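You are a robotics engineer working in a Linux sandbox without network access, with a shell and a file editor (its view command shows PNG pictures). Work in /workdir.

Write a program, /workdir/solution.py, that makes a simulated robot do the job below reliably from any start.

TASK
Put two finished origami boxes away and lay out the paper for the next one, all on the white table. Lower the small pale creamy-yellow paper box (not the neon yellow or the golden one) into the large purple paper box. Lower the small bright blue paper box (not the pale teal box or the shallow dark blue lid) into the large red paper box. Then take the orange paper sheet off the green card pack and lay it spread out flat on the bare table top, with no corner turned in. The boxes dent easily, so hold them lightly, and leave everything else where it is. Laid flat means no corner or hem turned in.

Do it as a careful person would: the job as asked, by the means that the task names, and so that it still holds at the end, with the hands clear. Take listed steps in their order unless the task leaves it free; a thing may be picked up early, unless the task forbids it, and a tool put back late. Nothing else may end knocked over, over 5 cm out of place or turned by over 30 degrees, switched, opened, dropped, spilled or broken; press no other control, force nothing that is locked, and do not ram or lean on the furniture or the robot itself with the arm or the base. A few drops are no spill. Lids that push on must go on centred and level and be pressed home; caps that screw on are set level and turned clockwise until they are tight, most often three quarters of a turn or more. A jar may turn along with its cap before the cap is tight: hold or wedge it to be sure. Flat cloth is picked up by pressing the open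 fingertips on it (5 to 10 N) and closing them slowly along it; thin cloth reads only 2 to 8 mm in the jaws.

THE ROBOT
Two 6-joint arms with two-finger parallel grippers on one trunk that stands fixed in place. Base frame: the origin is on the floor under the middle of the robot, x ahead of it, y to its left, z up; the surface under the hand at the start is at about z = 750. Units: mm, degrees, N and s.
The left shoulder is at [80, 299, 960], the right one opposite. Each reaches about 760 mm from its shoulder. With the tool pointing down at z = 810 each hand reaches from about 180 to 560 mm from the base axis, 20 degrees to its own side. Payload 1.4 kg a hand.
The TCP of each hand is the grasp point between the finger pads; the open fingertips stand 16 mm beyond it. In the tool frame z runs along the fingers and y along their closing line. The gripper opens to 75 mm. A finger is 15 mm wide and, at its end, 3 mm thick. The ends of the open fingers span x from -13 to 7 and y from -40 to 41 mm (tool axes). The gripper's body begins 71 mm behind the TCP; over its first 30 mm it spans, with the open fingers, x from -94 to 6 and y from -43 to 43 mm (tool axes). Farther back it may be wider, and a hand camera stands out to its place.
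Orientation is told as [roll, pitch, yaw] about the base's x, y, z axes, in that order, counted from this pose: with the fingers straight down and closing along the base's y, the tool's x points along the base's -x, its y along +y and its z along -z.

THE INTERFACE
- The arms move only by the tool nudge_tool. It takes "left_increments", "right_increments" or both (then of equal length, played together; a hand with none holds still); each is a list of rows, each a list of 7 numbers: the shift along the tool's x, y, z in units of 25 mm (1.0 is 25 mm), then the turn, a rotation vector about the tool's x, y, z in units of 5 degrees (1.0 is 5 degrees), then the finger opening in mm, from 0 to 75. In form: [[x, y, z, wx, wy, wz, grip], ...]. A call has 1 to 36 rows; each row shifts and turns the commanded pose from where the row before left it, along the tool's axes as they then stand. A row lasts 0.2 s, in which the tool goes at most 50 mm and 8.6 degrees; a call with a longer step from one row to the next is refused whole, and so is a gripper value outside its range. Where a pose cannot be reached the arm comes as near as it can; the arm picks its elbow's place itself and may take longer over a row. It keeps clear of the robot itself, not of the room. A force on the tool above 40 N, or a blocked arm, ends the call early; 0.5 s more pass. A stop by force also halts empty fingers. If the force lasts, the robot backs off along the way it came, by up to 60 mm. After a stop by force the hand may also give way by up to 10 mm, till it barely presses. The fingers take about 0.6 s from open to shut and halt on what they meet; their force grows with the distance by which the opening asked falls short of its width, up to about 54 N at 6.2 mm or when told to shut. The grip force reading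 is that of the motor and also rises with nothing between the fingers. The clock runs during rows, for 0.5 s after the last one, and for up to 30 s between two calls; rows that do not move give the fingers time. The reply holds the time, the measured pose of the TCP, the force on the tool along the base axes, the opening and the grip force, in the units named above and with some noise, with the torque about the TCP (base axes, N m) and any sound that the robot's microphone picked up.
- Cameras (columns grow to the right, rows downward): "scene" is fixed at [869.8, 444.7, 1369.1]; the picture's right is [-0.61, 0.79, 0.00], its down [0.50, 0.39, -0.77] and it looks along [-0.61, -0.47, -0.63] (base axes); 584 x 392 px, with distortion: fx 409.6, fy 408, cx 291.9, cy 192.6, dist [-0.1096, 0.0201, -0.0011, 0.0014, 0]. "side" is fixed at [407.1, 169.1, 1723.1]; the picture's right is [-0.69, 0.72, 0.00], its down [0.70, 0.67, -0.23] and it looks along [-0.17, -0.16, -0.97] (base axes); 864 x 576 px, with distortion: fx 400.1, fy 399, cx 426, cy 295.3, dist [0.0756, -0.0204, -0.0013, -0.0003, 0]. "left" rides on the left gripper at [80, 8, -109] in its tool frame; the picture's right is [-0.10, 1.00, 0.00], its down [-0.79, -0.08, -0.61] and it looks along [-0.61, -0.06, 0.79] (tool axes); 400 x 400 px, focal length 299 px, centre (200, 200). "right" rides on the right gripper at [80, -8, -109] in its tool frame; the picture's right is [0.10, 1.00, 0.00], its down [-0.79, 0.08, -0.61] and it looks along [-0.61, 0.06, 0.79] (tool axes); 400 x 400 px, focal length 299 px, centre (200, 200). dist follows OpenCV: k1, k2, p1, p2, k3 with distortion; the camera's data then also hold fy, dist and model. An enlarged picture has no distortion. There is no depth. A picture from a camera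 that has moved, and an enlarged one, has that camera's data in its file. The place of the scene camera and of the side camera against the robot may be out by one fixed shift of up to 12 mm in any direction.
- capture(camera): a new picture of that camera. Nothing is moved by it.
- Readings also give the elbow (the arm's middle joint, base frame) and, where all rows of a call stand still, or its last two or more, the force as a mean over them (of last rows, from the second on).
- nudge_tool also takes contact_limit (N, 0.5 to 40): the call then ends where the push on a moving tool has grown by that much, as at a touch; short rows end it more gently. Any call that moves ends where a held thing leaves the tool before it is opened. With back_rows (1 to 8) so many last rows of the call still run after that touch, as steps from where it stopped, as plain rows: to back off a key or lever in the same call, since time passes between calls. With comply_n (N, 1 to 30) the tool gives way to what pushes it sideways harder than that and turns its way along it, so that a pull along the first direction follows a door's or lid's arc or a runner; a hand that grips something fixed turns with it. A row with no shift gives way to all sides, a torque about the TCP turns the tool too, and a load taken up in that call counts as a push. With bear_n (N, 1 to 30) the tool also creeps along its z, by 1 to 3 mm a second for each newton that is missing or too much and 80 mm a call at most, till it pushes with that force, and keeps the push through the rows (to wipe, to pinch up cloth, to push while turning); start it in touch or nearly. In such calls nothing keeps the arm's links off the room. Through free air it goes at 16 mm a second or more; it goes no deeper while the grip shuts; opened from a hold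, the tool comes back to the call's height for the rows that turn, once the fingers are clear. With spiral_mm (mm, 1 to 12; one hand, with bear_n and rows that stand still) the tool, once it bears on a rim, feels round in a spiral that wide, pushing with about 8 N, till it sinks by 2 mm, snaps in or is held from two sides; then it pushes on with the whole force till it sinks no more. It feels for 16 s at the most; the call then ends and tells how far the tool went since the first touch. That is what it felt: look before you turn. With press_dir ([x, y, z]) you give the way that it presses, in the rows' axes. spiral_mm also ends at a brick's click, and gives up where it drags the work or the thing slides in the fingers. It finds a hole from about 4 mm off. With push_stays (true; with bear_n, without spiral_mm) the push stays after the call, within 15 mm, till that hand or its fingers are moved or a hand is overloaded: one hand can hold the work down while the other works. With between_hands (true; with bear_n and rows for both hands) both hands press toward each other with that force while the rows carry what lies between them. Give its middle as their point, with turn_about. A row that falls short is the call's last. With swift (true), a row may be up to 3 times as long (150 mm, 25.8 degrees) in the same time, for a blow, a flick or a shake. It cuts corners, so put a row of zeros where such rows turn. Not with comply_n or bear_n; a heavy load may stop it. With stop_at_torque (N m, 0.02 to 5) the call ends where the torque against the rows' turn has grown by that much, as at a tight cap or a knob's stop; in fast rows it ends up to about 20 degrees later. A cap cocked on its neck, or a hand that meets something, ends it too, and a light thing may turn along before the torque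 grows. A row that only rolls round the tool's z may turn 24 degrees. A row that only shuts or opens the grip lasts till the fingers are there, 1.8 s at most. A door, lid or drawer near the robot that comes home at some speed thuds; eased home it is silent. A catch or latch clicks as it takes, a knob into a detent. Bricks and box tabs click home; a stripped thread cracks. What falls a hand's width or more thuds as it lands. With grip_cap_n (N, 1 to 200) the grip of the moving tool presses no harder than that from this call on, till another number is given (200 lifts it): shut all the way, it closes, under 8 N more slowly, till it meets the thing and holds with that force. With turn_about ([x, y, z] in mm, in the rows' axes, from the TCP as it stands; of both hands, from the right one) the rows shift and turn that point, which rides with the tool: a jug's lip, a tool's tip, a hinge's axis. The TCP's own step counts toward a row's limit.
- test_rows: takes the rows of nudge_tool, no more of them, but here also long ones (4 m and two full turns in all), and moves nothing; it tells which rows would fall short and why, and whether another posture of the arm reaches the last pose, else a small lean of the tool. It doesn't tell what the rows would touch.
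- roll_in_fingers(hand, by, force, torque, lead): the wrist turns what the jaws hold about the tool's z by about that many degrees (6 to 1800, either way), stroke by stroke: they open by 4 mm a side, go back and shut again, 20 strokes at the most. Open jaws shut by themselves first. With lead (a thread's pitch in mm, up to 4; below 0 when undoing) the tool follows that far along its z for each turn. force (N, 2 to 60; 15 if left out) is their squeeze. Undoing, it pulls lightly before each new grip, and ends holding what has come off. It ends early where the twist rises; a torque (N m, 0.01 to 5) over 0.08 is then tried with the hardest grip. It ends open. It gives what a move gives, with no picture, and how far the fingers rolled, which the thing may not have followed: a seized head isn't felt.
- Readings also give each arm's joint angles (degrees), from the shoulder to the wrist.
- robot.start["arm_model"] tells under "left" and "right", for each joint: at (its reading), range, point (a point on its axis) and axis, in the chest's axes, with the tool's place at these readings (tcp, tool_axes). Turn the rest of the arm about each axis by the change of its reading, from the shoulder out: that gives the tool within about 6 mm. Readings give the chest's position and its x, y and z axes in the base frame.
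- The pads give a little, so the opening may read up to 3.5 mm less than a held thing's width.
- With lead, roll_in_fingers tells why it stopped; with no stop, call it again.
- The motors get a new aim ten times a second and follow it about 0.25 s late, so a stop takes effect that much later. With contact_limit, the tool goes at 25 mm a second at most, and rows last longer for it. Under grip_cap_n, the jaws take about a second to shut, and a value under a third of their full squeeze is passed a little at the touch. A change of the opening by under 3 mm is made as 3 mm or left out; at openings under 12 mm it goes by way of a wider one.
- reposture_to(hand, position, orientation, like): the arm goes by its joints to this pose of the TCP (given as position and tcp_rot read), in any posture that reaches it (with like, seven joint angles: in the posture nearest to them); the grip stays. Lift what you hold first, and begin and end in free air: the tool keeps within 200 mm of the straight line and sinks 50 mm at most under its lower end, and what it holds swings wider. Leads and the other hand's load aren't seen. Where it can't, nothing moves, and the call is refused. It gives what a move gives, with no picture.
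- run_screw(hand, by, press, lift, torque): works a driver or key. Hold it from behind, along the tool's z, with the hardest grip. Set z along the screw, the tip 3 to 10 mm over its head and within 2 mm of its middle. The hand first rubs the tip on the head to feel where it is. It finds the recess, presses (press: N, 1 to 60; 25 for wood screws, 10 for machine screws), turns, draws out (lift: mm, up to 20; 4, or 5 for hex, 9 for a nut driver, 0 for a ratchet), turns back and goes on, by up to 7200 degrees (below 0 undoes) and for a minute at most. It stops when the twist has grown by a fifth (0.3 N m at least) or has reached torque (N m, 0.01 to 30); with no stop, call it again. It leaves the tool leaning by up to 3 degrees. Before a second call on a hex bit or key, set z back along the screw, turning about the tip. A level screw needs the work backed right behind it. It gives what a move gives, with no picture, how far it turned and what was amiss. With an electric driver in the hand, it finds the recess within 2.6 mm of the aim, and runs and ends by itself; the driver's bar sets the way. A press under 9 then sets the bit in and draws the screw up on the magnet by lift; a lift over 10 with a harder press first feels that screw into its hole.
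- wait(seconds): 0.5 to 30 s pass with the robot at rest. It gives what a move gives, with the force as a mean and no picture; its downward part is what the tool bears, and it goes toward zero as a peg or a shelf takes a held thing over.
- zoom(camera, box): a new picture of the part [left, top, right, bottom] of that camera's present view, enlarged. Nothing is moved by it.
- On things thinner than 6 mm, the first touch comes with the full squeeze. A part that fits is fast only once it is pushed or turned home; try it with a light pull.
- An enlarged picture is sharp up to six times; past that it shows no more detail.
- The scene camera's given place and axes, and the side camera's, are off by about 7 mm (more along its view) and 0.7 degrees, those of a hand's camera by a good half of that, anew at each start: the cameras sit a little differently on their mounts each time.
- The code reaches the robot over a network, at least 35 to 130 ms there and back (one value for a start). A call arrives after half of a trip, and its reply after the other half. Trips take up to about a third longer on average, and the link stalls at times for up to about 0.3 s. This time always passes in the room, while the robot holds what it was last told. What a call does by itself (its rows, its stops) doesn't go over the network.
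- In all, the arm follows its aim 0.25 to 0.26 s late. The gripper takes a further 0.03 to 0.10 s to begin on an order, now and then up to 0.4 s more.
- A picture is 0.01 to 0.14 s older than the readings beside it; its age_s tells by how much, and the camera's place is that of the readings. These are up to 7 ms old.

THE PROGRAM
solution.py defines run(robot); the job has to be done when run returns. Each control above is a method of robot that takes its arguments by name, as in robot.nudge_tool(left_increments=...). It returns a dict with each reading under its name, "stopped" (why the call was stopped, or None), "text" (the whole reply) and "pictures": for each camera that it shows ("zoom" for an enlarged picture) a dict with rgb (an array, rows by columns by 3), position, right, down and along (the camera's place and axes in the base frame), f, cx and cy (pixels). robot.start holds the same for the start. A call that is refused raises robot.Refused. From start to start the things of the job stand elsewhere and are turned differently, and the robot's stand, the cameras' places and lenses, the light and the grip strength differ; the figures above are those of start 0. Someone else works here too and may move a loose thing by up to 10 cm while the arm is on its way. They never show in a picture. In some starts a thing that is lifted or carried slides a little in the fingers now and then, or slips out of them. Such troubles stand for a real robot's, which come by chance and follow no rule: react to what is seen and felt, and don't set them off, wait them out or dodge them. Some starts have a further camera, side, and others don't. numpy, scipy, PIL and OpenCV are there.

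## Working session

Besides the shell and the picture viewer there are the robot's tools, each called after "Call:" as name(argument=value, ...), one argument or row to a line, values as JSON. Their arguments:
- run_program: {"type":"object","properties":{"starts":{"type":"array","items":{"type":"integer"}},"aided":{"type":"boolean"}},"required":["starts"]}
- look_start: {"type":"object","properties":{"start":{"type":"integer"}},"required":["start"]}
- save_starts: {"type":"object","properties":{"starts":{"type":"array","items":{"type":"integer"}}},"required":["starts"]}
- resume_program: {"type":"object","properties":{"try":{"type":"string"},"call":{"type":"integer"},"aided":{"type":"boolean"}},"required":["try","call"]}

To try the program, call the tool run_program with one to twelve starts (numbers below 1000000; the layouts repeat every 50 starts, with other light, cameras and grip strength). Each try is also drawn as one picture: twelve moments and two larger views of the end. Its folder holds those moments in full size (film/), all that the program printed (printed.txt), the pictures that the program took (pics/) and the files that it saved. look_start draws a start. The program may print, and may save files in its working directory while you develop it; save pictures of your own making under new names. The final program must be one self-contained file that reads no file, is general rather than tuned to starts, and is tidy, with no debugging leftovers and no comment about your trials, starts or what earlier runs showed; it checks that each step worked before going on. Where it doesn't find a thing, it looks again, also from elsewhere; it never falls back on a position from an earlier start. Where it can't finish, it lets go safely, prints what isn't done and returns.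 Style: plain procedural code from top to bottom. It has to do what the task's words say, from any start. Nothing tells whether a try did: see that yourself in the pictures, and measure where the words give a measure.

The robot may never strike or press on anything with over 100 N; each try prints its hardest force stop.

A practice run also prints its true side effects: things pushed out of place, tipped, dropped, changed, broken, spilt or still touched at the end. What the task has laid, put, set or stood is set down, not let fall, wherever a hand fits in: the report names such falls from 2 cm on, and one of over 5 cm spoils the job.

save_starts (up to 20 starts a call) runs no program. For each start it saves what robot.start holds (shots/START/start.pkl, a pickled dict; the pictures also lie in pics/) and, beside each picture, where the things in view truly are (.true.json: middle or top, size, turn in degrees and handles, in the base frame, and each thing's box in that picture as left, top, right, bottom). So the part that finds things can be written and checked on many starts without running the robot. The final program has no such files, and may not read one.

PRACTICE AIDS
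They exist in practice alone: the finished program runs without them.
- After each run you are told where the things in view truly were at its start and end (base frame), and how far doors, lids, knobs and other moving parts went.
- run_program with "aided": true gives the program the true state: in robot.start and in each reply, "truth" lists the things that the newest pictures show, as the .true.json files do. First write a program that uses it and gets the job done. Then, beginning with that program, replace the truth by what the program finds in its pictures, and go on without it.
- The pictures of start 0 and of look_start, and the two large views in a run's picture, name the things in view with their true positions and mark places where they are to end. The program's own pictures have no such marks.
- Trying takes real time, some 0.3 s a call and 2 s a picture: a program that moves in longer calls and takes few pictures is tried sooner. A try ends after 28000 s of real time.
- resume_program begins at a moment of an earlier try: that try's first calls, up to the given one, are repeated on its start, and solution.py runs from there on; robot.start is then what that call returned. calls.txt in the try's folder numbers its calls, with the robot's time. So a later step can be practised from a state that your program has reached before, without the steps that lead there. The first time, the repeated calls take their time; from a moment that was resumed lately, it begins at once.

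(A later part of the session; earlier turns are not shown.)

```bash
cd /workdir; ls runs | tail -2; for r in $(ls -d runs/* | tail -2); do echo $r; grep -v "    move\|fingers" $r/dbg.txt | cut -c1-260; done
```

```text
016_start1
016_start11
runs/016_start1
[0|None] mount {'left': array([-1.7,  1.7,  0.2]), 'right': array([ 0.3, -3.5, -4.3])}
[4|8.8] find purple [363.3 323.7 750.1] yaw -7 up [ 0.4 -0. ] m 0.97 s 1.01 TRUE [369.0, 316.0] yaw -7 tilt 0 z [750.0, 786.0]
[4|8.8] find pale yellow [624.1 261.3 772.9] yaw 24 up [ 0.2 -0.3] m 0.95 s 0.96 TRUE [652.0, 231.0] yaw 25 tilt 0 z [775.0, 801.0]
[4|8.8] PLAN pale yellow left h 24 side 1 lean 28 cost 0.35 ('purple', array([363.3, 323.7, 750.1]))
[8|16.2]   follow #2 pale yellow [650.6 232.2 762.8] yaw 27 up [ 0.2 -0.4] m 0.98 s 0.96 TRUE [652.0, 231.0] yaw 25 tilt 0 z [775.0, 801.0]
[8|16.2] APPROACH True False
[8|16.2] PLAN pale yellow left h 27 side 1 lean 40 cost 0.80 ('purple', array([363.3, 323.7, 750.1]))
[11|18.9]   follow #3 pale yellow [650.6 233.4 765.4] yaw 26 up [ 2.5 -1. ] m 0.97 s 0.96 TRUE [652.0, 231.0] yaw 25 tilt 0 z [775.0, 801.0]
[14|22.7]   follow #4 pale yellow [654.  235.1 765.1] yaw 27 up [ 3.5 -1.4] m 0.98 s 0.98 TRUE [652.0, 231.0] yaw 25 tilt 0 z [775.0, 801.0]
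[17|25.4]   follow #5 pale yellow [655.1 234.3 766.4] yaw 27 up [ 3.3 -1.5] m 0.97 s 0.97 TRUE [652.0, 231.0] yaw 25 tilt 0 z [775.0, 801.0]
[19|27.1]   follow #6 pale yellow [655.1 233.4 767. ] yaw 27 up [ 3.3 -1.1] m 0.97 s 0.91 TRUE [652.0, 231.0] yaw 25 tilt 0 z [775.0, 801.0]
[21|29.3] APPROACH True True
[29|37.7]   hold #7 tip in box [ 7.2 26.8  9.4] pitch 43 F 2.9 pale yellow [655.9 233.5 817.7] yaw 27 up [ 3.7 -1.1] m 0.97 s 0.92 TRUE [653.0, 232.0] yaw 27 tilt 0 z [825.0, 851.0]
[29|37.7] LIFT ok
[31|42.3]   hold #8 tip in box [ 8.1 26.8  9.3] pitch 43 F 3.2 pale yellow [365.6 289.6 822.9] yaw -6 up [-0.6 -0.1] m 0.98 s 0.93 TRUE [364.0, 286.0] yaw -6 tilt 4 z [823.0, 853.0]
[31|42.3]   follow #8 purple [365.2 319.7 749.3] yaw -7 up [ 2.9 -1.1] m 0.98 s 0.99 TRUE [369.0, 316.0] yaw -7 tilt 0 z [750.0, 786.0]
[34|45.7]   hold #9 tip in box [ 8.2 26.9  8.9] pitch 43 F 3.0 pale yellow [366.7 319.3 803.1] yaw -7 up [ 2.5 -0.9] m 0.96 s 0.93 TRUE [366.0, 315.0] yaw -7 tilt 1 z [805.0, 832.0]
[34|45.7]   follow #9 purple [366.  319.5 748.2] yaw -6 up [ 3.4 -1.2] m 0.98 s 0.95 TRUE [369.0, 316.0] yaw -7 tilt 0 z [750.0, 786.0]
[37|47.9]   hold #10 tip in box [ 9.  26.6  8.8] pitch 43 F 2.1 pale yellow [366.8 318.4 794.4] yaw -7 up [ 3.2 -0.8] m 0.94 s 0.93 TRUE [367.0, 317.0] yaw -7 tilt 0 z [796.0, 822.0]
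[37|47.9]   follow #10 purple [365.7 317.9 748.5] yaw -7 up [ 3.4 -1.2] m 0.98 s 0.89 TRUE [369.0, 316.0] yaw -7 tilt 0 z [750.0, 786.0]
[40|50.7]   hold #11 tip in box [ 8.9 27.5  6.4] pitch 48 F 3.1 pale yellow [368.4 318.3 775. ] yaw -6 up [2.6 3.9] m 0.92 s 0.76 TRUE [367.0, 317.0] yaw -6 tilt 1 z [773.0, 799.0]
[42|53.5] LOWER True held
[50|65.2] find purple [338.  327.1 765. ] yaw -14 up [ 0.2 -0.2] m 0.83 s 0.60 TRUE [360.0, 314.0] yaw -13 tilt 0 z [750.0, 786.0]
[52|65.2]   follow #15 purple [340.1 323.5 767.9] yaw -14 up [ 0.4 -0.1] m 0.98 s 0.75 TRUE [360.0, 314.0] yaw -13 tilt 0 z [750.0, 786.0]
[52|65.2] INSIDE True TRUE [364.0, 316.0] yaw -9 tilt 0 z [751.0, 777.0] TRUE [360.0, 314.0] yaw -13 tilt 0 z [750.0, 786.0]
[52|65.2]   follow #15 purple [355.5 321.3 755.4] yaw -13 up [ 0.1 -0.5] m 0.84 s 0.43 TRUE [360.0, 314.0] yaw -13 tilt 0 z [750.0, 786.0]
[52|65.2] INSIDE True TRUE [364.0, 316.0] yaw -9 tilt 0 z [751.0, 777.0] TRUE [360.0, 314.0] yaw -13 tilt 0 z [750.0, 786.0]
[52|65.2] STOWED True
[52|65.2] === STOW pale yellow True
[54|65.2] find red [465.5 198.3 747.1] yaw 34 up [ 0.4 -0.1] m 0.95 s 0.98 TRUE [471.0, 191.0] yaw 34 tilt 0 z [750.0, 786.0]
[54|65.2] find blue [609.9 241.1 744.5] yaw 24 up [-0.3 -0.2] m 0.93 s 0.98 TRUE [616.0, 234.0] yaw 25 tilt 0 z [750.0, 775.0]
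[54|65.2] PLAN blue left h 24 side 1 lean 24 cost 0.25 ('red', array([465.5, 198.3, 747.1]))
[58|73.7]   follow #18 blue [613.  236.6 738.3] yaw 25 up [ 1.8 -0.5] m 0.95 s 0.99 TRUE [616.0, 234.0] yaw 25 tilt 0 z [750.0, 775.0]
[61|77.5]   follow #19 blue [615.7 235.3 741.2] yaw 26 up [ 2.5 -0.5] m 0.96 s 0.99 TRUE [616.0, 234.0] yaw 25 tilt 0 z [750.0, 775.0]
[63|79.1]   follow #20 blue [616.2 236.  742.3] yaw 26 up [ 2.6 -0.5] m 0.96 s 0.96 TRUE [616.0, 234.0] yaw 25 tilt 0 z [750.0, 775.0]
[67|82.6]   follow #21 blue [617.4 235.5 743.6] yaw 26 up [ 1.8 -0.2] m 0.96 s 0.88 TRUE [616.0, 234.0] yaw 25 tilt 0 z [750.0, 775.0]
[67|82.6] APPROACH True True
[73|89.8]   hold #22 tip in box [ 1.8 27.4  9.1] pitch 26 F 2.2 blue [618.8 235.5 815.3] yaw 24 up [1.5 0.6] m 0.96 s 0.89 TRUE [616.0, 234.0] yaw 26 tilt 1 z [821.0, 848.0]
[73|89.8] LIFT ok
[75|93.9]   hold #23 tip in box [ 1.7 28.2  9.4] pitch 26 F 2.0 blue [452.9 183.8 820.5] yaw 33 up [-0.2  1. ] m 0.97 s 0.89 TRUE [451.0, 181.0] yaw 36 tilt 2 z [826.0, 854.0]
[75|93.9]   follow #23 red [468.8 195.5 744.4] yaw 34 up [ 1.3 -1.3] m 0.98 s 0.79 TRUE [471.0, 191.0] yaw 34 tilt 0 z [750.0, 786.0]
[78|97.1]   hold #24 tip in box [ 1.1 28.2  9.6] pitch 26 F 1.9 blue [470.1 195.3 797.4] yaw 34 up [ 1.1 -1.2] m 0.97 s 0.90 TRUE [468.0, 190.0] yaw 37 tilt 3 z [803.0, 832.0]
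[78|97.1]   follow #24 red [469.9 196.6 745. ] yaw 34 up [ 1.5 -1.5] m 0.97 s 0.73 TRUE [471.0, 191.0] yaw 34 tilt 0 z [750.0, 786.0]
[80|98.4]   hold #25 tip in box [ 0.7 28.6 10.1] pitch 26 F 2.6 blue [470.9 195.1 791. ] yaw 34 up [ 1.6 -1.3] m 0.97 s 0.90 TRUE [469.0, 191.0] yaw 38 tilt 3 z [796.0, 826.0]
[80|98.4]   follow #25 red [469.7 195.7 745.2] yaw 35 up [ 1.5 -1.8] m 0.98 s 0.69 TRUE [471.0, 191.0] yaw 34 tilt 0 z [750.0, 786.0]
[83|101.4]   hold #26 tip in box [ 0.8 29.   9.5] pitch 27 F 2.6 blue [470.2 194.4 767.3] yaw 35 up [ 2.5 -1.3] m 0.98 s 0.75 TRUE [468.0, 191.0] yaw 39 tilt 3 z [772.0, 802.0]
[84|103.0] LOWER True held
[92|114.7] find red [440.9 212.3 760.7] yaw 33 up [ 0.2 -0. ] m 0.85 s 0.55 TRUE [465.0, 197.0] yaw 33 tilt 0 z [750.0, 786.0]
[94|114.7]   follow #30 red [445.1 205.1 766.6] yaw 33 up [0.2 0.3] m 0.98 s 0.68 TRUE [465.0, 197.0] yaw 33 tilt 0 z [750.0, 786.0]
[94|114.7] INSIDE True TRUE [465.0, 196.0] yaw 37 tilt 0 z [751.0, 777.0] TRUE [465.0, 197.0] yaw 33 tilt 0 z [750.0, 786.0]
[94|114.7]   follow #30 red [459.7 204.9 755.6] yaw 33 up [0.8 0.7] m 0.95 s 0.43 TRUE [465.0, 197.0] yaw 33 tilt 0 z [750.0, 786.0]
[94|114.7] INSIDE True TRUE [465.0, 196.0] yaw 37 tilt 0 z [751.0, 777.0] TRUE [465.0, 197.0] yaw 33 tilt 0 z [750.0, 786.0]
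[94|114.7] STOWED True
[94|114.7] === STOW blue True
[96|114.7] find sheet [404.4 -73.1 758.3] yaw 4 up [-0.1 -0.6] m 0.95 s 0.97 TRUE [410.0, -80.0, 763.0] top 763.0 open 1.0 yaw 4
[98|114.7] sight #34 scene sheet [375.1 -58.7 762.3] yaw 4 up [ 2.3 -1.5] m 0.96 s 0.98 TRUE [410.0, -80.0, 763.0] top 763.0 open 1.0 yaw 4 | pack [378.5 -61.3 750. ] yaw -0 up [ 0. -0.] m 0.63 s 0.23 TRUE [410.0, -80.0] yaw 0 tilt 0 z [750.0, 763.0]
[98|114.7] sight #34 side sheet [404.9 -71.3 762.5] yaw 4 up [-0.4 -1. ] m 0.96 s 0.98 TRUE [410.0, -80.0, 763.0] top 763.0 open 1.0 yaw 4 | pack [404.9 -70.5 750. ] yaw -0 up [ 0. -0.] m 0.70 s 0.21 TRUE [410.0, -80.0] yaw 0 tilt 0 z [750.0, 763.0]
[98|114.7] MAP clear False room -75.0 best 42.0
[98|114.7] STROKE ('right', -45, array([372.8, -22.7, 762.3]), array([ 335.4, -142.4,  762.3]), 14)
[101|125.2]   follow #35 sheet [409.6 -73.  762.2] yaw 5 up [-0.2 -0.8] m 0.89 s 0.87 TRUE [410.0, -80.0, 763.0] top 763.0 open 1.0 yaw 4
[101|125.2] STROKE ('right', -45, array([406.5, -37.1, 762.2]), array([ 371.5, -157.4,  762.2]), 14)
[108|139.1]     drag [398.3 -46.8 764.7] at [406.5 -38.2 764.2] [1.9, 0.4, -45.3] [3.0, 3.7, 6.1]
[109|142.8]     drag [392.4 -83.4 764.2] at [397.  -73.3 764.3] [4.1, 1.2, -45.2] [2.3, 3.7, 7.3]
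[110|147.0]     drag [ 368.5 -121.6  764.3] at [ 371.4 -123.8  764. ] [4.0, 0.8, -45.4] [3.1, 3.3, 6.4]
[111|149.2]     drag [ 371.5 -157.4  764. ] at [ 366.2 -159.8  763.7] [2.9, 1.3, -45.2] [1.5, 3.7, 6.0]
[117|159.8] find sheet [ 340.9 -199.6  775.3] yaw 8 up [-0.3 -3. ] m 0.92 s 0.99 TRUE [361.0, -210.0, 759.0] top 769.0 open 1.0 yaw 5
[119|159.8] sight #39 scene sheet [ 321.7 -191.2  754.7] yaw 4 up [ 2.4 -9.7] m 0.96 s 1.00 TRUE [361.0, -210.0, 759.0] top 769.0 open 1.0 yaw 5 | pack [406.6 -55.1 750. ] yaw -17 up [-0.  0.] m 0.62 s 0.59 TRUE [410.0, -80.0] yaw 0 tilt 0 z [750.0, 763.0]
[119|159.8] sight #39 side sheet [ 355.8 -202.8  753.7] yaw 5 up [ 0.2 -7.2] m 0.97 s 0.99 TRUE [361.0, -210.0, 759.0] top 769.0 open 1.0 yaw 5 | pack [404.9 -73.  750. ] yaw 0 up [ 0. -0.] m 0.73 s 0.62 TRUE [410.0, -80.0] yaw 0 tilt 0 z [750.0, 763.0]
[119|159.8] MAP clear False room -34.5 best 60.0
[119|159.8] STROKE ('right', -45, array([ 321.7, -191.2,  754.7]), array([ 344.5, -388.1,  754.7]), 23)
[122|168.3]   follow #40 sheet [ 359.8 -203.   759.5] yaw 6 up [ 0.4 -7.7] m 0.91 s 0.87 TRUE [361.0, -210.0, 759.0] top 769.0 open 1.0 yaw 5
[122|168.3] STROKE ('right', -45, array([ 359.8, -203. ,  759.5]), array([ 388.6, -399.1,  759.5]), 23)
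[130|183.3]     drag [ 370.6 -220.   758. ] at [ 365.6 -219.2  750.3] [0.0, 0.2, -44.9] [-4.4, 0.8, 3.8]
[131|185.7]     drag [ 356.3 -257.6  750.3] at [ 366.4 -248.2  750.5] [2.3, 1.1, -45.1] [2.7, 2.1, 7.3]
[132|188.4]     drag [ 359.9 -293.4  750.5] at [ 359.  -294.2  750.5] [2.3, 1.1, -45.1] [0.3, 2.8, 6.8]
[133|190.8]     drag [ 363.5 -329.3  750.5] at [ 358.3 -332.3  750.3] [1.6, 0.8, -45.1] [-4.1, 3.3, 5.5]
[134|193.4]     drag [ 376.  -364.2  750.3] at [ 373.1 -365.2  750.2] [1.0, 1.0, -45.0] [-3.8, 2.5, 5.8]
[135|196.1]     drag [ 388.6 -399.1  750.2] at [ 389.3 -398.7  750.4] [0.9, 0.9, -45.0] [-3.4, 3.1, 4.7]
[141|205.3] find sheet [ 374.3 -398.1  742.4] yaw -13 up [ 0.1 -1.2] m 0.95 s 0.97 TRUE [380.0, -403.0, 751.0] top 755.0 open 1.0 yaw -13
[143|205.3] sight #44 scene None | None
[143|205.3] sight #44 side sheet [ 375.3 -392.5  750. ] yaw -13 up [ 0.1 -1.8] m 0.97 s 0.98 TRUE [380.0, -403.0, 751.0] top 755.0 open 1.0 yaw -13 | pack [404.8 -70.4 750. ] yaw 0 up [ 0. -0.] m 0.70 s 0.49 TRUE [410.0, -80.0] yaw 0 tilt 0 z [750.0, 763.0]
[143|205.3] MAP clear False room 6.0 best 64.5
[143|205.3] STROKE ('right', -90, array([ 375.3, -392.5,  750. ]), array([ 385. , -431.6,  750. ]), 5)
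[146|213.5]   follow #45 sheet [ 382.3 -402.   749.7] yaw -12 up [-0.5 -0.5] m 0.94 s 0.93 TRUE [380.0, -403.0, 751.0] top 755.0 open 1.0 yaw -13
[146|213.5] STROKE ('right', -90, array([ 382.3, -402. ,  749.7]), array([ 392.7, -440.9,  749.7]), 5)
[153|228.1]     drag [ 392.7 -440.9  750.8] at [ 392.1 -434.2  750.6] [0.1, 1.1, -89.7] [-3.4, 2.9, 4.5]
[159|238.6] find sheet [ 382.2 -429.2  743.1] yaw -13 up [-0.1 -1.1] m 0.95 s 0.98 TRUE [388.0, -435.0, 751.0] top 755.0 open 1.0 yaw -13
[161|238.6] sight #49 scene None | None
[161|238.6] sight #49 side sheet [ 383.3 -423.7  750. ] yaw -13 up [ 0.1 -1.7] m 0.97 s 0.99 TRUE [388.0, -435.0, 751.0] top 755.0 open 1.0 yaw -13 | pack [404.9 -70.4 750. ] yaw 0 up [-0. -0.] m 0.70 s 0.40 TRUE [410.0, -80.0] yaw 0 tilt 0 z [750.0, 763.0]
[161|238.6] MAP clear False room 6.0 best 64.5
[161|238.6] STROKE ('right', -90, array([ 383.3, -423.7,  750. ]), array([ 384. , -460.8,  750. ]), 5)
[164|246.7]   follow #50 sheet [ 390.8 -433.5  749.9] yaw -12 up [-0.5 -0.4] m 0.94 s 0.93 TRUE [388.0, -435.0, 751.0] top 755.0 open 1.0 yaw -13
[164|246.7] STROKE ('right', -90, array([ 390.8, -433.5,  749.9]), array([ 392.2, -470.6,  749.9]), 5)
[171|261.1]     drag [ 392.2 -470.6  750.9] at [ 393.  -465.2  751.1] [0.2, 0.8, -89.7] [-1.5, 3.0, 4.3]
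[177|271.6] find sheet [ 382.8 -459.1  742.8] yaw -12 up [ 0.1 -1.2] m 0.95 s 0.97 TRUE [389.0, -465.0, 751.0] top 755.0 open 1.0 yaw -13
[179|271.6] sight #54 scene None | None
[179|271.6] sight #54 side sheet [ 383.7 -453.6  750. ] yaw -12 up [ 0.1 -1.7] m 0.97 s 0.99 TRUE [389.0, -465.0, 751.0] top 755.0 open 1.0 yaw -13 | pack [404.9 -70.4 750. ] yaw -0 up [ 0. -0.] m 0.70 s 0.30 TRUE [410.0, -80.0] yaw 0 tilt 0 z [750.0, 763.0]
[179|271.6] MAP clear False room 6.0 best 60.0
[179|271.6] STROKE ('right', -90, array([ 383.7, -453.6,  750. ]), array([ 384.7, -490.7,  750. ]), 5)
[182|279.6]   follow #55 sheet [ 390.9 -464.3  750.2] yaw -11 up [-0.5 -0.4] m 0.94 s 0.93 TRUE [389.0, -465.0, 751.0] top 755.0 open 1.0 yaw -13
[182|279.6] STROKE ('right', -90, array([ 390.9, -464.3,  750.2]), array([ 392.6, -501.4,  750.2]), 5)
[189|294.4]     drag [ 392.6 -501.4  751.1] at [ 394.3 -494.8  751. ] [0.4, 1.5, -89.9] [-3.1, 4.5, 5.1]
[195|304.8] find sheet [ 386.4 -487.7  744. ] yaw -12 up [ 0.2 -1.3] m 0.95 s 0.98 TRUE [392.0, -494.0, 751.0] top 755.0 open 1.0 yaw -12
[197|304.8] sight #59 scene None | None
[197|304.8] sight #59 side sheet [ 387.3 -482.8  750. ] yaw -13 up [ 0.2 -1.7] m 0.97 s 0.99 TRUE [392.0, -494.0, 751.0] top 755.0 open 1.0 yaw -12 | pack [405.  -70.4 750. ] yaw -0 up [ 0. -0.] m 0.70 s 0.21 TRUE [410.0, -80.0] yaw 0 tilt 0 z [750.0, 763.0]
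[197|304.8] MAP clear False room 6.0 best 60.0
[197|304.8] STROKE ('right', -90, array([ 387.3, -482.8,  750. ]), array([ 388.3, -519.9,  750. ]), 5)
[200|312.9]   follow #60 sheet [ 394.5 -494.   750.2] yaw -12 up [-0.5 -0.2] m 0.94 s 0.92 TRUE [392.0, -494.0, 751.0] top 755.0 open 1.0 yaw -12
[200|312.9] STROKE ('right', -90, array([ 394.5, -494. ,  750.2]), array([ 396.1, -531. ,  750.2]), 5)
[207|327.8]     drag [ 396.1 -531.   751.3] at [ 397.  -525.4  751.4] [0.4, 0.8, -90.1] [-3.5, 4.6, 4.2]
[213|338.2] find sheet [ 386.3 -518.5  742.1] yaw -12 up [ 0.2 -1.1] m 0.95 s 0.97 TRUE [392.0, -524.0, 751.0] top 755.0 open 1.0 yaw -12
[215|338.2] sight #64 scene None | None
[215|338.2] sight #64 side sheet [ 387.1 -511.9  750. ] yaw -12 up [ 0.2 -1.8] m 0.97 s 0.99 TRUE [392.0, -524.0, 751.0] top 755.0 open 1.0 yaw -12 | pack [404.9 -70.4 750. ] yaw -0 up [ 0. -0.] m 0.69 s 0.18 TRUE [410.0, -80.0] yaw 0 tilt 0 z [750.0, 763.0]
[215|338.2] MAP clear False room 6.0 best 55.5
[215|338.2] STROKE ('right', -90, array([ 387.1, -511.9,  750. ]), array([ 388.2, -549. ,  750. ]), 5)
[218|346.0]   follow #65 sheet [ 394.4 -524.   750.8] yaw -11 up [-0.4 -0.2] m 0.94 s 0.92 TRUE [392.0, -524.0, 751.0] top 755.0 open 1.0 yaw -12
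[218|346.0] STROKE ('right', -90, array([ 394.4, -524. ,  750.8]), array([ 396.2, -561.1,  750.8]), 5)
[225|360.5]     drag [ 396.2 -561.1  751.3] at [ 396.9 -555.5  751.7] [0.4, 0.5, -89.9] [-3.8, 4.1, 3.9]
[231|371.1] find sheet [ 385.7 -548.7  741.4] yaw -11 up [-0.2 -1.1] m 0.94 s 0.97 TRUE [392.0, -553.0, 751.0] top 755.0 open 1.0 yaw -12
[233|371.1] sight #69 scene None | None
[233|371.1] sight #69 side sheet [ 386.9 -540.9  750. ] yaw -12 up [ 0.2 -1.8] m 0.97 s 0.99 TRUE [392.0, -553.0, 751.0] top 755.0 open 1.0 yaw -12 | pack [405.  -70.3 750. ] yaw -0 up [ 0. -0.] m 0.68 s 0.16 TRUE [410.0, -80.0] yaw 0 tilt 0 z [750.0, 763.0]
[233|371.1] MAP clear False room 6.0 best 51.0
[233|371.1] STROKE ('right', -90, array([ 386.9, -540.9,  750. ]), array([ 388.3, -577.9,  750. ]), 5)
[237|379.8]   follow #70 sheet [ 392.5 -555.4  751.1] yaw -11 up [-0.4 -0.1] m 0.94 s 0.92 TRUE [392.0, -553.0, 751.0] top 755.0 open 1.0 yaw -12
[237|379.8] STROKE ('right', -90, array([ 392.5, -555.4,  751.1]), array([ 394.5, -592.5,  751.1]), 5)
< truncated lines 130-205 >
... [750.0, 786.0]
[83|131.4] INSIDE None TRUE [449.0, 51.0] yaw -7 tilt 0 z [751.0, 777.0] TRUE [458.0, 59.0] yaw -7 tilt 0 z [750.0, 786.0]
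[83|131.4] STOWED True
[83|131.4] === STOW pale yellow True
[86|137.6] find red [ 209.8 -147.9  747.9] yaw -41 up [ 0.2 -0.2] m 0.95 s 1.00 TRUE [218.0, -150.0] yaw -41 tilt 0 z [750.0, 786.0]
[86|137.6] find blue [ 522.8 -268.6  750. ] yaw -20 up [-0.   0.2] m 0.90 s 0.96 TRUE [530.0, -270.0] yaw -19 tilt 0 z [750.0, 775.0]
[86|137.6] PLAN blue right h -20 side -1 lean 0 cost 0.12 ('red', array([ 209.8, -147.9,  747.9]))
[88|143.7]   follow #40 blue [ 523.8 -264.7  744.5] yaw -19 up [0.4 1. ] m 0.96 s 1.00 TRUE [530.0, -270.0] yaw -19 tilt 0 z [750.0, 775.0]
[91|148.0]   follow #41 blue [ 527.2 -267.1  745.2] yaw -20 up [1.6 1.6] m 0.95 s 0.94 TRUE [530.0, -270.0] yaw -19 tilt 0 z [750.0, 775.0]
[93|149.6]   follow #42 blue [ 528.7 -267.9  746.9] yaw -20 up [2.4 1.5] m 0.96 s 0.87 TRUE [530.0, -270.0] yaw -19 tilt 0 z [750.0, 775.0]
[95|151.3]   follow #43 blue [ 529.7 -268.7  747.8] yaw -20 up [2.7 0.8] m 0.95 s 0.82 TRUE [530.0, -270.0] yaw -19 tilt 0 z [750.0, 775.0]
[95|151.3] APPROACH True True
[99|156.9]   hold #44 tip in box [ -2.8 -27.8  10.4] pitch 5 F 10.1 blue [ 530.1 -266.8  815.5] yaw -18 up [5.6 1.9] m 0.97 s 0.83 TRUE [529.0, -269.0] yaw -18 tilt 4 z [816.0, 845.0]
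[99|156.9] LIFT ok
[101|162.9]   hold #45 tip in box [ -5.2 -26.7  10.7] pitch 6 F 10.1 blue [ 217.3 -148.3  818.8] yaw -41 up [2.6 4.4] m 0.97 s 0.83 TRUE [218.0, -141.0] yaw -43 tilt 3 z [818.0, 847.0]
[101|162.9]   follow #45 red [ 213.  -159.7  751.2] yaw -40 up [2.8 0.7] m 0.97 s 0.71 TRUE [218.0, -150.0] yaw -41 tilt 0 z [750.0, 786.0]
[103|165.4]   hold #46 tip in box [ -5.2 -26.8  10.6] pitch 6 F 9.8 blue [ 210.9 -159.1  804.9] yaw -40 up [3.1 1.4] m 0.97 s 0.83 TRUE [212.0, -153.0] yaw -41 tilt 2 z [805.0, 833.0]
[103|165.4]   follow #46 red [ 213.5 -158.6  749.6] yaw -40 up [4.  0.8] m 0.97 s 0.52 TRUE [218.0, -150.0] yaw -41 tilt 0 z [750.0, 786.0]
[107|168.6]   hold #47 tip in box [ -5.4 -26.2  10.9] pitch 6 F 9.8 blue [ 212.2 -158.3  795. ] yaw -40 up [4.4 0.8] m 0.97 s 0.83 TRUE [213.0, -153.0] yaw -41 tilt 2 z [795.0, 823.0]
[107|168.6]   follow #47 red [ 214.3 -157.8  749.6] yaw -40 up [4.4 1. ] m 0.97 s 0.45 TRUE [218.0, -150.0] yaw -41 tilt 0 z [750.0, 786.0]
[110|171.7]   hold #48 tip in box [ -5.2 -26.7  10.2] pitch 6 F 9.9 blue [ 212.7 -157.   773. ] yaw -40 up [4.7 1.1] m 0.98 s 0.77 TRUE [215.0, -152.0] yaw -41 tilt 1 z [773.0, 800.0]
[111|173.4] LOWER True held
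[172|275.9] find red [ 212.5 -144.8  744. ] yaw -41 up [ 1.5 -0.8] m 0.88 s 0.36 TRUE [218.0, -150.0] yaw -41 tilt 0 z [750.0, 786.0]
[174|275.9]   follow #82 red [ 222.1 -149.6  743.9] yaw -41 up [ 0.3 -0.1] m 0.98 s 0.65 TRUE [218.0, -150.0] yaw -41 tilt 0 z [750.0, 786.0]
[174|275.9] INSIDE True TRUE [215.0, -151.0] yaw -42 tilt 0 z [751.0, 777.0] TRUE [218.0, -150.0] yaw -41 tilt 0 z [750.0, 786.0]
[174|275.9]   follow #82 red [ 210.7 -149.   754.1] yaw -41 up [0.2 0.3] m 0.94 s 0.44 TRUE [218.0, -150.0] yaw -41 tilt 0 z [750.0, 786.0]
[174|275.9] INSIDE True TRUE [215.0, -151.0] yaw -42 tilt 0 z [751.0, 777.0] TRUE [218.0, -150.0] yaw -41 tilt 0 z [750.0, 786.0]
[174|275.9] STOWED True
[174|275.9] === STOW blue True
[177|281.4] find sheet [ 169.5 -344.9  758.7] yaw -41 up [-0.6 -0.4] m 0.90 s 0.74 TRUE [163.0, -346.0, 763.0] top 763.0 open 1.0 yaw -41
[179|281.4] sight #86 scene sheet [ 173.7 -342.1  762.5] yaw -41 up [-0.7 -0.2] m 0.95 s 0.78 TRUE [163.0, -346.0, 763.0] top 763.0 open 1.0 yaw -41 | pack [ 173.  -340.9  750. ] yaw 45 up [-0. -0.] m 0.74 s 0.20 TRUE [163.0, -346.0] yaw -45 tilt 0 z [750.0, 7
[179|281.4] sight #86 side sheet [ 154.9 -346.2  762.5] yaw -41 up [-0.1  0.2] m 0.89 s 0.55 TRUE [163.0, -346.0, 763.0] top 763.0 open 1.0 yaw -41 | pack [ 155.  -346.9  750. ] yaw 45 up [-0. -0.] m 0.64 s 0.12 TRUE [163.0, -346.0] yaw -45 tilt 0 z [750.0, 76
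[179|281.4] MAP clear False room -75.0 best 55.5
[179|281.4] STROKE ('right', -90, array([ 236.3, -325. ,  762.5]), array([ 267.7, -316.5,  762.5]), 4)
[182|289.4]   follow #87 sheet [ 155.3 -341.5  761. ] yaw -39 up [-0.5 -0.7] m 0.82 s 0.46 TRUE [163.0, -346.0, 763.0] top 763.0 open 1.0 yaw -41
[182|289.4] STROKE ('right', -90, array([ 231.2, -333.4,  761. ]), array([ 248.2, -312.5,  761. ]), 4)
[189|303.9]     drag [ 248.2 -312.5  769.1] at [ 243.7 -312.4  763.1] [-0.1, 0.5, -89.8] [-2.2, -1.7, 3.1]
[194|312.6] find sheet [ 178.  -333.8  759. ] yaw -40 up [-0.7 -0.3] m 0.91 s 0.79 TRUE [171.0, -335.0, 763.0] top 763.0 open 1.0 yaw -41
[196|312.6] sight #91 scene sheet [ 182.1 -331.   762.5] yaw -41 up [-0.7 -0.3] m 0.96 s 0.83 TRUE [171.0, -335.0, 763.0] top 763.0 open 1.0 yaw -41 | pack [ 172.8 -340.5  750. ] yaw 45 up [-0. -0.] m 0.77 s 0.18 TRUE [163.0, -346.0] yaw -45 tilt 0 z [750.0, 7
[196|312.6] sight #91 side sheet [ 163.3 -335.1  762.5] yaw -41 up [-0.   0.4] m 0.90 s 0.63 TRUE [171.0, -335.0, 763.0] top 763.0 open 1.0 yaw -41 | pack [ 155.6 -347.   750. ] yaw -45 up [0. 0.] m 0.62 s 0.09 TRUE [163.0, -346.0] yaw -45 tilt 0 z [750.0, 763
[196|312.6] MAP clear False room -75.0 best 55.5
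[196|312.6] STROKE ('right', -90, array([ 221.1, -340.9,  762.5]), array([ 258.3, -325.4,  762.5]), 5)
[199|320.6]   follow #92 sheet [ 162.6 -325.9  763.5] yaw -39 up [-0.1 -0.1] m 0.86 s 0.56 TRUE [171.0, -335.0, 763.0] top 763.0 open 1.0 yaw -41
[199|320.6] STROKE ('right', -90, array([ 224.5, -306.6,  763.5]), array([ 244.2, -310.9,  763.5]), 3)
[203|329.9]     drag [ 244.2 -310.9  771.7] at [ 239.6 -309.9  763.6] [-0.6, 0.3, -89.9] [-2.7, 1.5, 2.6]
[208|338.6] find sheet [ 178.1 -333.8  759.2] yaw -40 up [-0.7 -0.3] m 0.90 s 0.78 TRUE [171.0, -335.0, 763.0] top 763.0 open 1.0 yaw -41
[210|338.6] sight #96 scene sheet [ 182.1 -331.   762.5] yaw -41 up [-0.7 -0.3] m 0.96 s 0.83 TRUE [171.0, -335.0, 763.0] top 763.0 open 1.0 yaw -41 | pack [ 172.8 -340.5  750. ] yaw 45 up [-0. -0.] m 0.77 s 0.18 TRUE [163.0, -346.0] yaw -45 tilt 0 z [750.0, 7
[210|338.6] sight #96 side sheet [ 163.3 -335.1  762.5] yaw -41 up [-0.   0.4] m 0.90 s 0.63 TRUE [171.0, -335.0, 763.0] top 763.0 open 1.0 yaw -41 | pack [ 155.5 -346.9  750. ] yaw -45 up [0. 0.] m 0.62 s 0.09 TRUE [163.0, -346.0] yaw -45 tilt 0 z [750.0, 763
[210|338.6] MAP clear False room -75.0 best 55.5
[210|338.6] STROKE ('right', -90, array([ 221.1, -340.9,  762.5]), array([ 258.3, -325.4,  762.5]), 5)
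[213|346.5]   follow #97 sheet [ 162.4 -326.1  763.4] yaw -39 up [-0.1 -0. ] m 0.85 s 0.56 TRUE [171.0, -335.0, 763.0] top 763.0 open 1.0 yaw -41
[213|346.5] STROKE ('right', -90, array([ 224.4, -306.8,  763.4]), array([ 244. , -311.1,  763.4]), 3)
[217|355.9]     drag [ 244.  -311.1  770.9] at [ 237.9 -310.3  763.4] [-0.8, 0.3, -90.1] [-2.8, 0.6, 1.6]
[222|364.5] find sheet [ 177.9 -334.   758.9] yaw -40 up [-0.7 -0.3] m 0.90 s 0.78 TRUE [171.0, -335.0, 763.0] top 763.0 open 1.0 yaw -41
[224|364.5] sight #101 scene sheet [ 182.1 -331.   762.5] yaw -41 up [-0.7 -0.3] m 0.96 s 0.83 TRUE [171.0, -335.0, 763.0] top 763.0 open 1.0 yaw -41 | pack [ 172.8 -340.5  750. ] yaw 45 up [-0. -0.] m 0.76 s 0.18 TRUE [163.0, -346.0] yaw -45 tilt 0 z [750.0, 
[224|364.5] sight #101 side sheet [ 163.3 -335.1  762.5] yaw -41 up [-0.   0.4] m 0.90 s 0.63 TRUE [171.0, -335.0, 763.0] top 763.0 open 1.0 yaw -41 | pack [ 155.4 -347.   750. ] yaw -45 up [0. 0.] m 0.62 s 0.09 TRUE [163.0, -346.0] yaw -45 tilt 0 z [750.0, 76
[224|364.5] MAP clear False room -75.0 best 55.5
[224|364.5] STROKE ('right', -90, array([ 221.1, -340.9,  762.5]), array([ 258.3, -325.4,  762.5]), 5)
[227|372.6]   follow #102 sheet [ 162.6 -326.4  763.1] yaw -39 up [-0.1 -0. ] m 0.86 s 0.56 TRUE [171.0, -335.0, 763.0] top 763.0 open 1.0 yaw -41
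[227|372.6] STROKE ('right', -90, array([ 224.6, -307.2,  763.1]), array([ 244.3, -311.5,  763.1]), 3)
[231|382.0]     drag [ 244.3 -311.5  770.3] at [ 238.4 -310.7  763.2] [-0.5, 0.1, -89.7] [-2.8, 0.1, 1.9]
[236|390.7] find sheet [ 178.6 -333.8  758.8] yaw -40 up [-0.7 -0.3] m 0.90 s 0.79 TRUE [172.0, -335.0, 763.0] top 763.0 open 1.0 yaw -41
[238|390.7] sight #106 scene sheet [ 182.7 -330.9  762.5] yaw -41 up [-0.8 -0.3] m 0.96 s 0.83 TRUE [172.0, -335.0, 763.0] top 763.0 open 1.0 yaw -41 | pack [ 172.6 -340.7  750. ] yaw 45 up [-0. -0.] m 0.77 s 0.18 TRUE [163.0, -346.0] yaw -45 tilt 0 z [750.0, 
[238|390.7] sight #106 side sheet [ 164.1 -334.9  762.5] yaw -41 up [-0.   0.4] m 0.90 s 0.63 TRUE [172.0, -335.0, 763.0] top 763.0 open 1.0 yaw -41 | pack [ 155.4 -346.7  750. ] yaw 45 up [0. 0.] m 0.62 s 0.08 TRUE [163.0, -346.0] yaw -45 tilt 0 z [750.0, 763
[238|390.7] MAP clear False room -75.0 best 55.5
[238|390.7] STROKE ('right', -90, array([ 221.7, -340.9,  762.5]), array([ 258.9, -325.5,  762.5]), 5)
[241|398.7]   follow #107 sheet [ 163.4 -325.6  762.7] yaw -39 up [-0.2  0.1] m 0.86 s 0.57 TRUE [172.0, -335.0, 763.0] top 763.0 open 1.0 yaw -41
[241|398.7] STROKE ('right', -90, array([ 225.4, -306.5,  762.7]), array([ 245.1, -310.9,  762.7]), 3)
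[245|408.4]     drag [ 245.1 -310.9  769.9] at [ 239.5 -309.5  763.3] [-0.9, 0.5, -89.6] [-3.4, -1.2, 2.5]
[250|417.0] find sheet [ 181.8 -333.   759.1] yaw -41 up [-0.6 -0.3] m 0.89 s 0.81 TRUE [175.0, -334.0, 763.0] top 763.0 open 1.0 yaw -42
[252|417.0] sight #111 scene sheet [ 185.8 -329.8  762.6] yaw -42 up [-0.8 -0.3] m 0.96 s 0.85 TRUE [175.0, -334.0, 763.0] top 763.0 open 1.0 yaw -42 | pack [ 172.8 -340.7  750. ] yaw 45 up [-0. -0.] m 0.76 s 0.16 TRUE [163.0, -346.0] yaw -45 tilt 0 z [750.0, 
[252|417.0] sight #111 side sheet [ 166.9 -333.7  762.6] yaw -42 up [-0.   0.4] m 0.90 s 0.66 TRUE [175.0, -334.0, 763.0] top 763.0 open 1.0 yaw -42 | pack [ 155.5 -346.7  750. ] yaw 45 up [0. 0.] m 0.58 s 0.07 TRUE [163.0, -346.0] yaw -45 tilt 0 z [750.0, 763
[252|417.0] MAP clear False room -75.0 best 55.5
[252|417.0] STROKE ('right', -90, array([ 223.3, -315.1,  762.6]), array([ 268.1, -319.1,  762.6]), 5)
[255|425.0]   follow #112 sheet [ 165.4 -326.1  764.9] yaw -40 up [0.2 0.2] m 0.85 s 0.56 TRUE [175.0, -334.0, 763.0] top 763.0 open 1.0 yaw -42
[255|425.0] STROKE ('right', -90, array([ 227.7, -307.8,  764.9]), array([ 247.2, -312.5,  764.9]), 3)
[259|434.8]     drag [ 247.2 -312.5  773.7] at [ 242.  -311.3  766.1] [-0.6, 0.3, -90.0] [-2.0, 0.3, 3.1]
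[264|443.3] find sheet [ 181.7 -332.8  759.2] yaw -41 up [-0.6 -0.3] m 0.90 s 0.81 TRUE [175.0, -334.0, 763.0] top 763.0 open 1.0 yaw -42
[266|443.3] sight #116 scene sheet [ 185.8 -329.8  762.6] yaw -42 up [-0.8 -0.3] m 0.96 s 0.85 TRUE [175.0, -334.0, 763.0] top 763.0 open 1.0 yaw -42 | pack [ 172.7 -340.7  750. ] yaw 45 up [-0. -0.] m 0.76 s 0.16 TRUE [163.0, -346.0] yaw -45 tilt 0 z [750.0, 
[266|443.3] sight #116 side sheet [ 166.9 -333.7  762.6] yaw -42 up [-0.   0.3] m 0.91 s 0.65 TRUE [175.0, -334.0, 763.0] top 763.0 open 1.0 yaw -42 | pack [ 155.5 -346.7  750. ] yaw 45 up [0. 0.] m 0.59 s 0.07 TRUE [163.0, -346.0] yaw -45 tilt 0 z [750.0, 763
[266|443.3] MAP clear False room -75.0 best 55.5
[266|443.3] STROKE ('right', -90, array([ 223.3, -315.1,  762.6]), array([ 268.1, -319. ,  762.6]), 5)
[269|451.3]   follow #117 sheet [ 164.9 -326.1  764.6] yaw -40 up [0.2 0.2] m 0.85 s 0.56 TRUE [175.0, -334.0, 763.0] top 763.0 open 1.0 yaw -42
[269|451.3] STROKE ('right', -90, array([ 227.2, -307.9,  764.6]), array([ 246.8, -312.7,  764.6]), 3)
[273|461.1]     drag [ 246.8 -312.7  772.5] at [ 241.1 -312.3  765.6] [-0.8, 0.2, -89.8] [-2.5, 0.6, 1.7]
[278|469.6] find sheet [ 181.9 -332.8  759.2] yaw -41 up [-0.6 -0.3] m 0.90 s 0.81 TRUE [175.0, -334.0, 763.0] top 763.0 open 1.0 yaw -42
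[280|469.6] sight #121 scene sheet [ 185.8 -329.8  762.6] yaw -42 up [-0.8 -0.3] m 0.96 s 0.85 TRUE [175.0, -334.0, 763.0] top 763.0 open 1.0 yaw -42 | pack [ 172.7 -340.7  750. ] yaw 45 up [-0. -0.] m 0.76 s 0.16 TRUE [163.0, -346.0] yaw -45 tilt 0 z [750.0, 
[280|469.6] sight #121 side sheet [ 166.9 -333.7  762.6] yaw -42 up [-0.   0.3] m 0.90 s 0.65 TRUE [175.0, -334.0, 763.0] top 763.0 open 1.0 yaw -42 | pack [ 155.4 -346.6  750. ] yaw 45 up [0. 0.] m 0.58 s 0.07 TRUE [163.0, -346.0] yaw -45 tilt 0 z [750.0, 763
[280|469.6] MAP clear False room -75.0 best 55.5
[280|469.6] STROKE ('right', -90, array([ 223.3, -315.1,  762.6]), array([ 268.1, -319.1,  762.6]), 5)
[283|477.6]   follow #122 sheet [ 165.8 -326.2  764.4] yaw -40 up [0.1 0.2] m 0.84 s 0.56 TRUE [175.0, -334.0, 763.0] top 763.0 open 1.0 yaw -42
[283|477.6] STROKE ('right', -90, array([ 228.1, -307.9,  764.4]), array([ 247.6, -312.5,  764.4]), 3)
[287|487.5]     drag [ 247.6 -312.5  773.2] at [ 242.7 -311.8  765.5] [-0.5, 0.1, -89.8] [-3.3, -0.6, 0.6]
[292|496.0] find sheet [ 181.7 -332.9  759.1] yaw -41 up [-0.6 -0.3] m 0.90 s 0.80 TRUE [175.0, -334.0, 763.0] top 763.0 open 1.0 yaw -42
[294|496.0] sight #126 scene sheet [ 185.8 -329.8  762.6] yaw -42 up [-0.8 -0.2] m 0.96 s 0.85 TRUE [175.0, -334.0, 763.0] top 763.0 open 1.0 yaw -42 | pack [ 172.8 -340.8  750. ] yaw 45 up [-0. -0.] m 0.76 s 0.16 TRUE [163.0, -346.0] yaw -45 tilt 0 z [750.0, 
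[294|496.0] sight #126 side sheet [ 166.9 -333.7  762.6] yaw -42 up [-0.   0.4] m 0.91 s 0.66 TRUE [175.0, -334.0, 763.0] top 763.0 open 1.0 yaw -42 | pack [ 155.5 -346.7  750. ] yaw 45 up [0. 0.] m 0.57 s 0.07 TRUE [163.0, -346.0] yaw -45 tilt 0 z [750.0, 763
[294|496.0] MAP clear False room -75.0 best 55.5
[294|496.0] STROKE ('right', -90, array([ 223.3, -315.1,  762.6]), array([ 268.1, -319. ,  762.6]), 5)
[297|504.0]   follow #127 sheet [ 165.1 -326.7  764.2] yaw -40 up [0.1 0.2] m 0.84 s 0.56 TRUE [175.0, -334.0, 763.0] top 763.0 open 1.0 yaw -42
[297|504.0] STROKE ('right', -90, array([ 227.4, -308.5,  764.2]), array([ 247. , -313.2,  764.2]), 3)
[301|513.6]     drag [ 247.  -313.2  773. ] at [ 241.3 -311.9  765.3] [-0.5, 0.3, -89.7] [-2.4, 0.3, 0.0]
[306|522.1] find sheet [ 181.5 -333.   758.8] yaw -41 up [-0.6 -0.4] m 0.90 s 0.81 TRUE [175.0, -334.0, 763.0] top 763.0 open 1.0 yaw -42
[308|522.1] sight #131 scene sheet [ 185.8 -329.8  762.6] yaw -42 up [-0.8 -0.2] m 0.96 s 0.85 TRUE [175.0, -334.0, 763.0] top 763.0 open 1.0 yaw -42 | pack [ 172.7 -340.7  750. ] yaw 45 up [-0. -0.] m 0.76 s 0.16 TRUE [163.0, -346.0] yaw -45 tilt 0 z [750.0, 
[308|522.1] sight #131 side sheet [ 166.8 -333.8  762.6] yaw -42 up [-0.   0.3] m 0.91 s 0.66 TRUE [175.0, -334.0, 763.0] top 763.0 open 1.0 yaw -42 | pack [ 155.6 -346.4  750. ] yaw 45 up [0. 0.] m 0.60 s 0.07 TRUE [163.0, -346.0] yaw -45 tilt 0 z [750.0, 763
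[308|522.1] MAP clear False room -75.0 best 60.0
[308|522.1] STROKE ('right', -90, array([ 223.2, -315.1,  762.6]), array([ 268.1, -319. ,  762.6]), 5)
[311|530.2]   follow #132 sheet [ 165.3 -325.9  764.4] yaw -40 up [0.2 0.2] m 0.84 s 0.56 TRUE [175.0, -334.0, 763.0] top 763.0 open 1.0 yaw -42
[311|530.2] STROKE ('right', -90, array([ 227.6, -307.6,  764.4]), array([ 247.2, -312.2,  764.4]), 3)
[315|540.2]     drag [ 247.2 -312.2  771.5] at [ 241.  -311.7  763.8] [-0.7, 0.1, -89.9] [-2.2, 0.4, 0.9]
[316|543.0] === SHEET False
```

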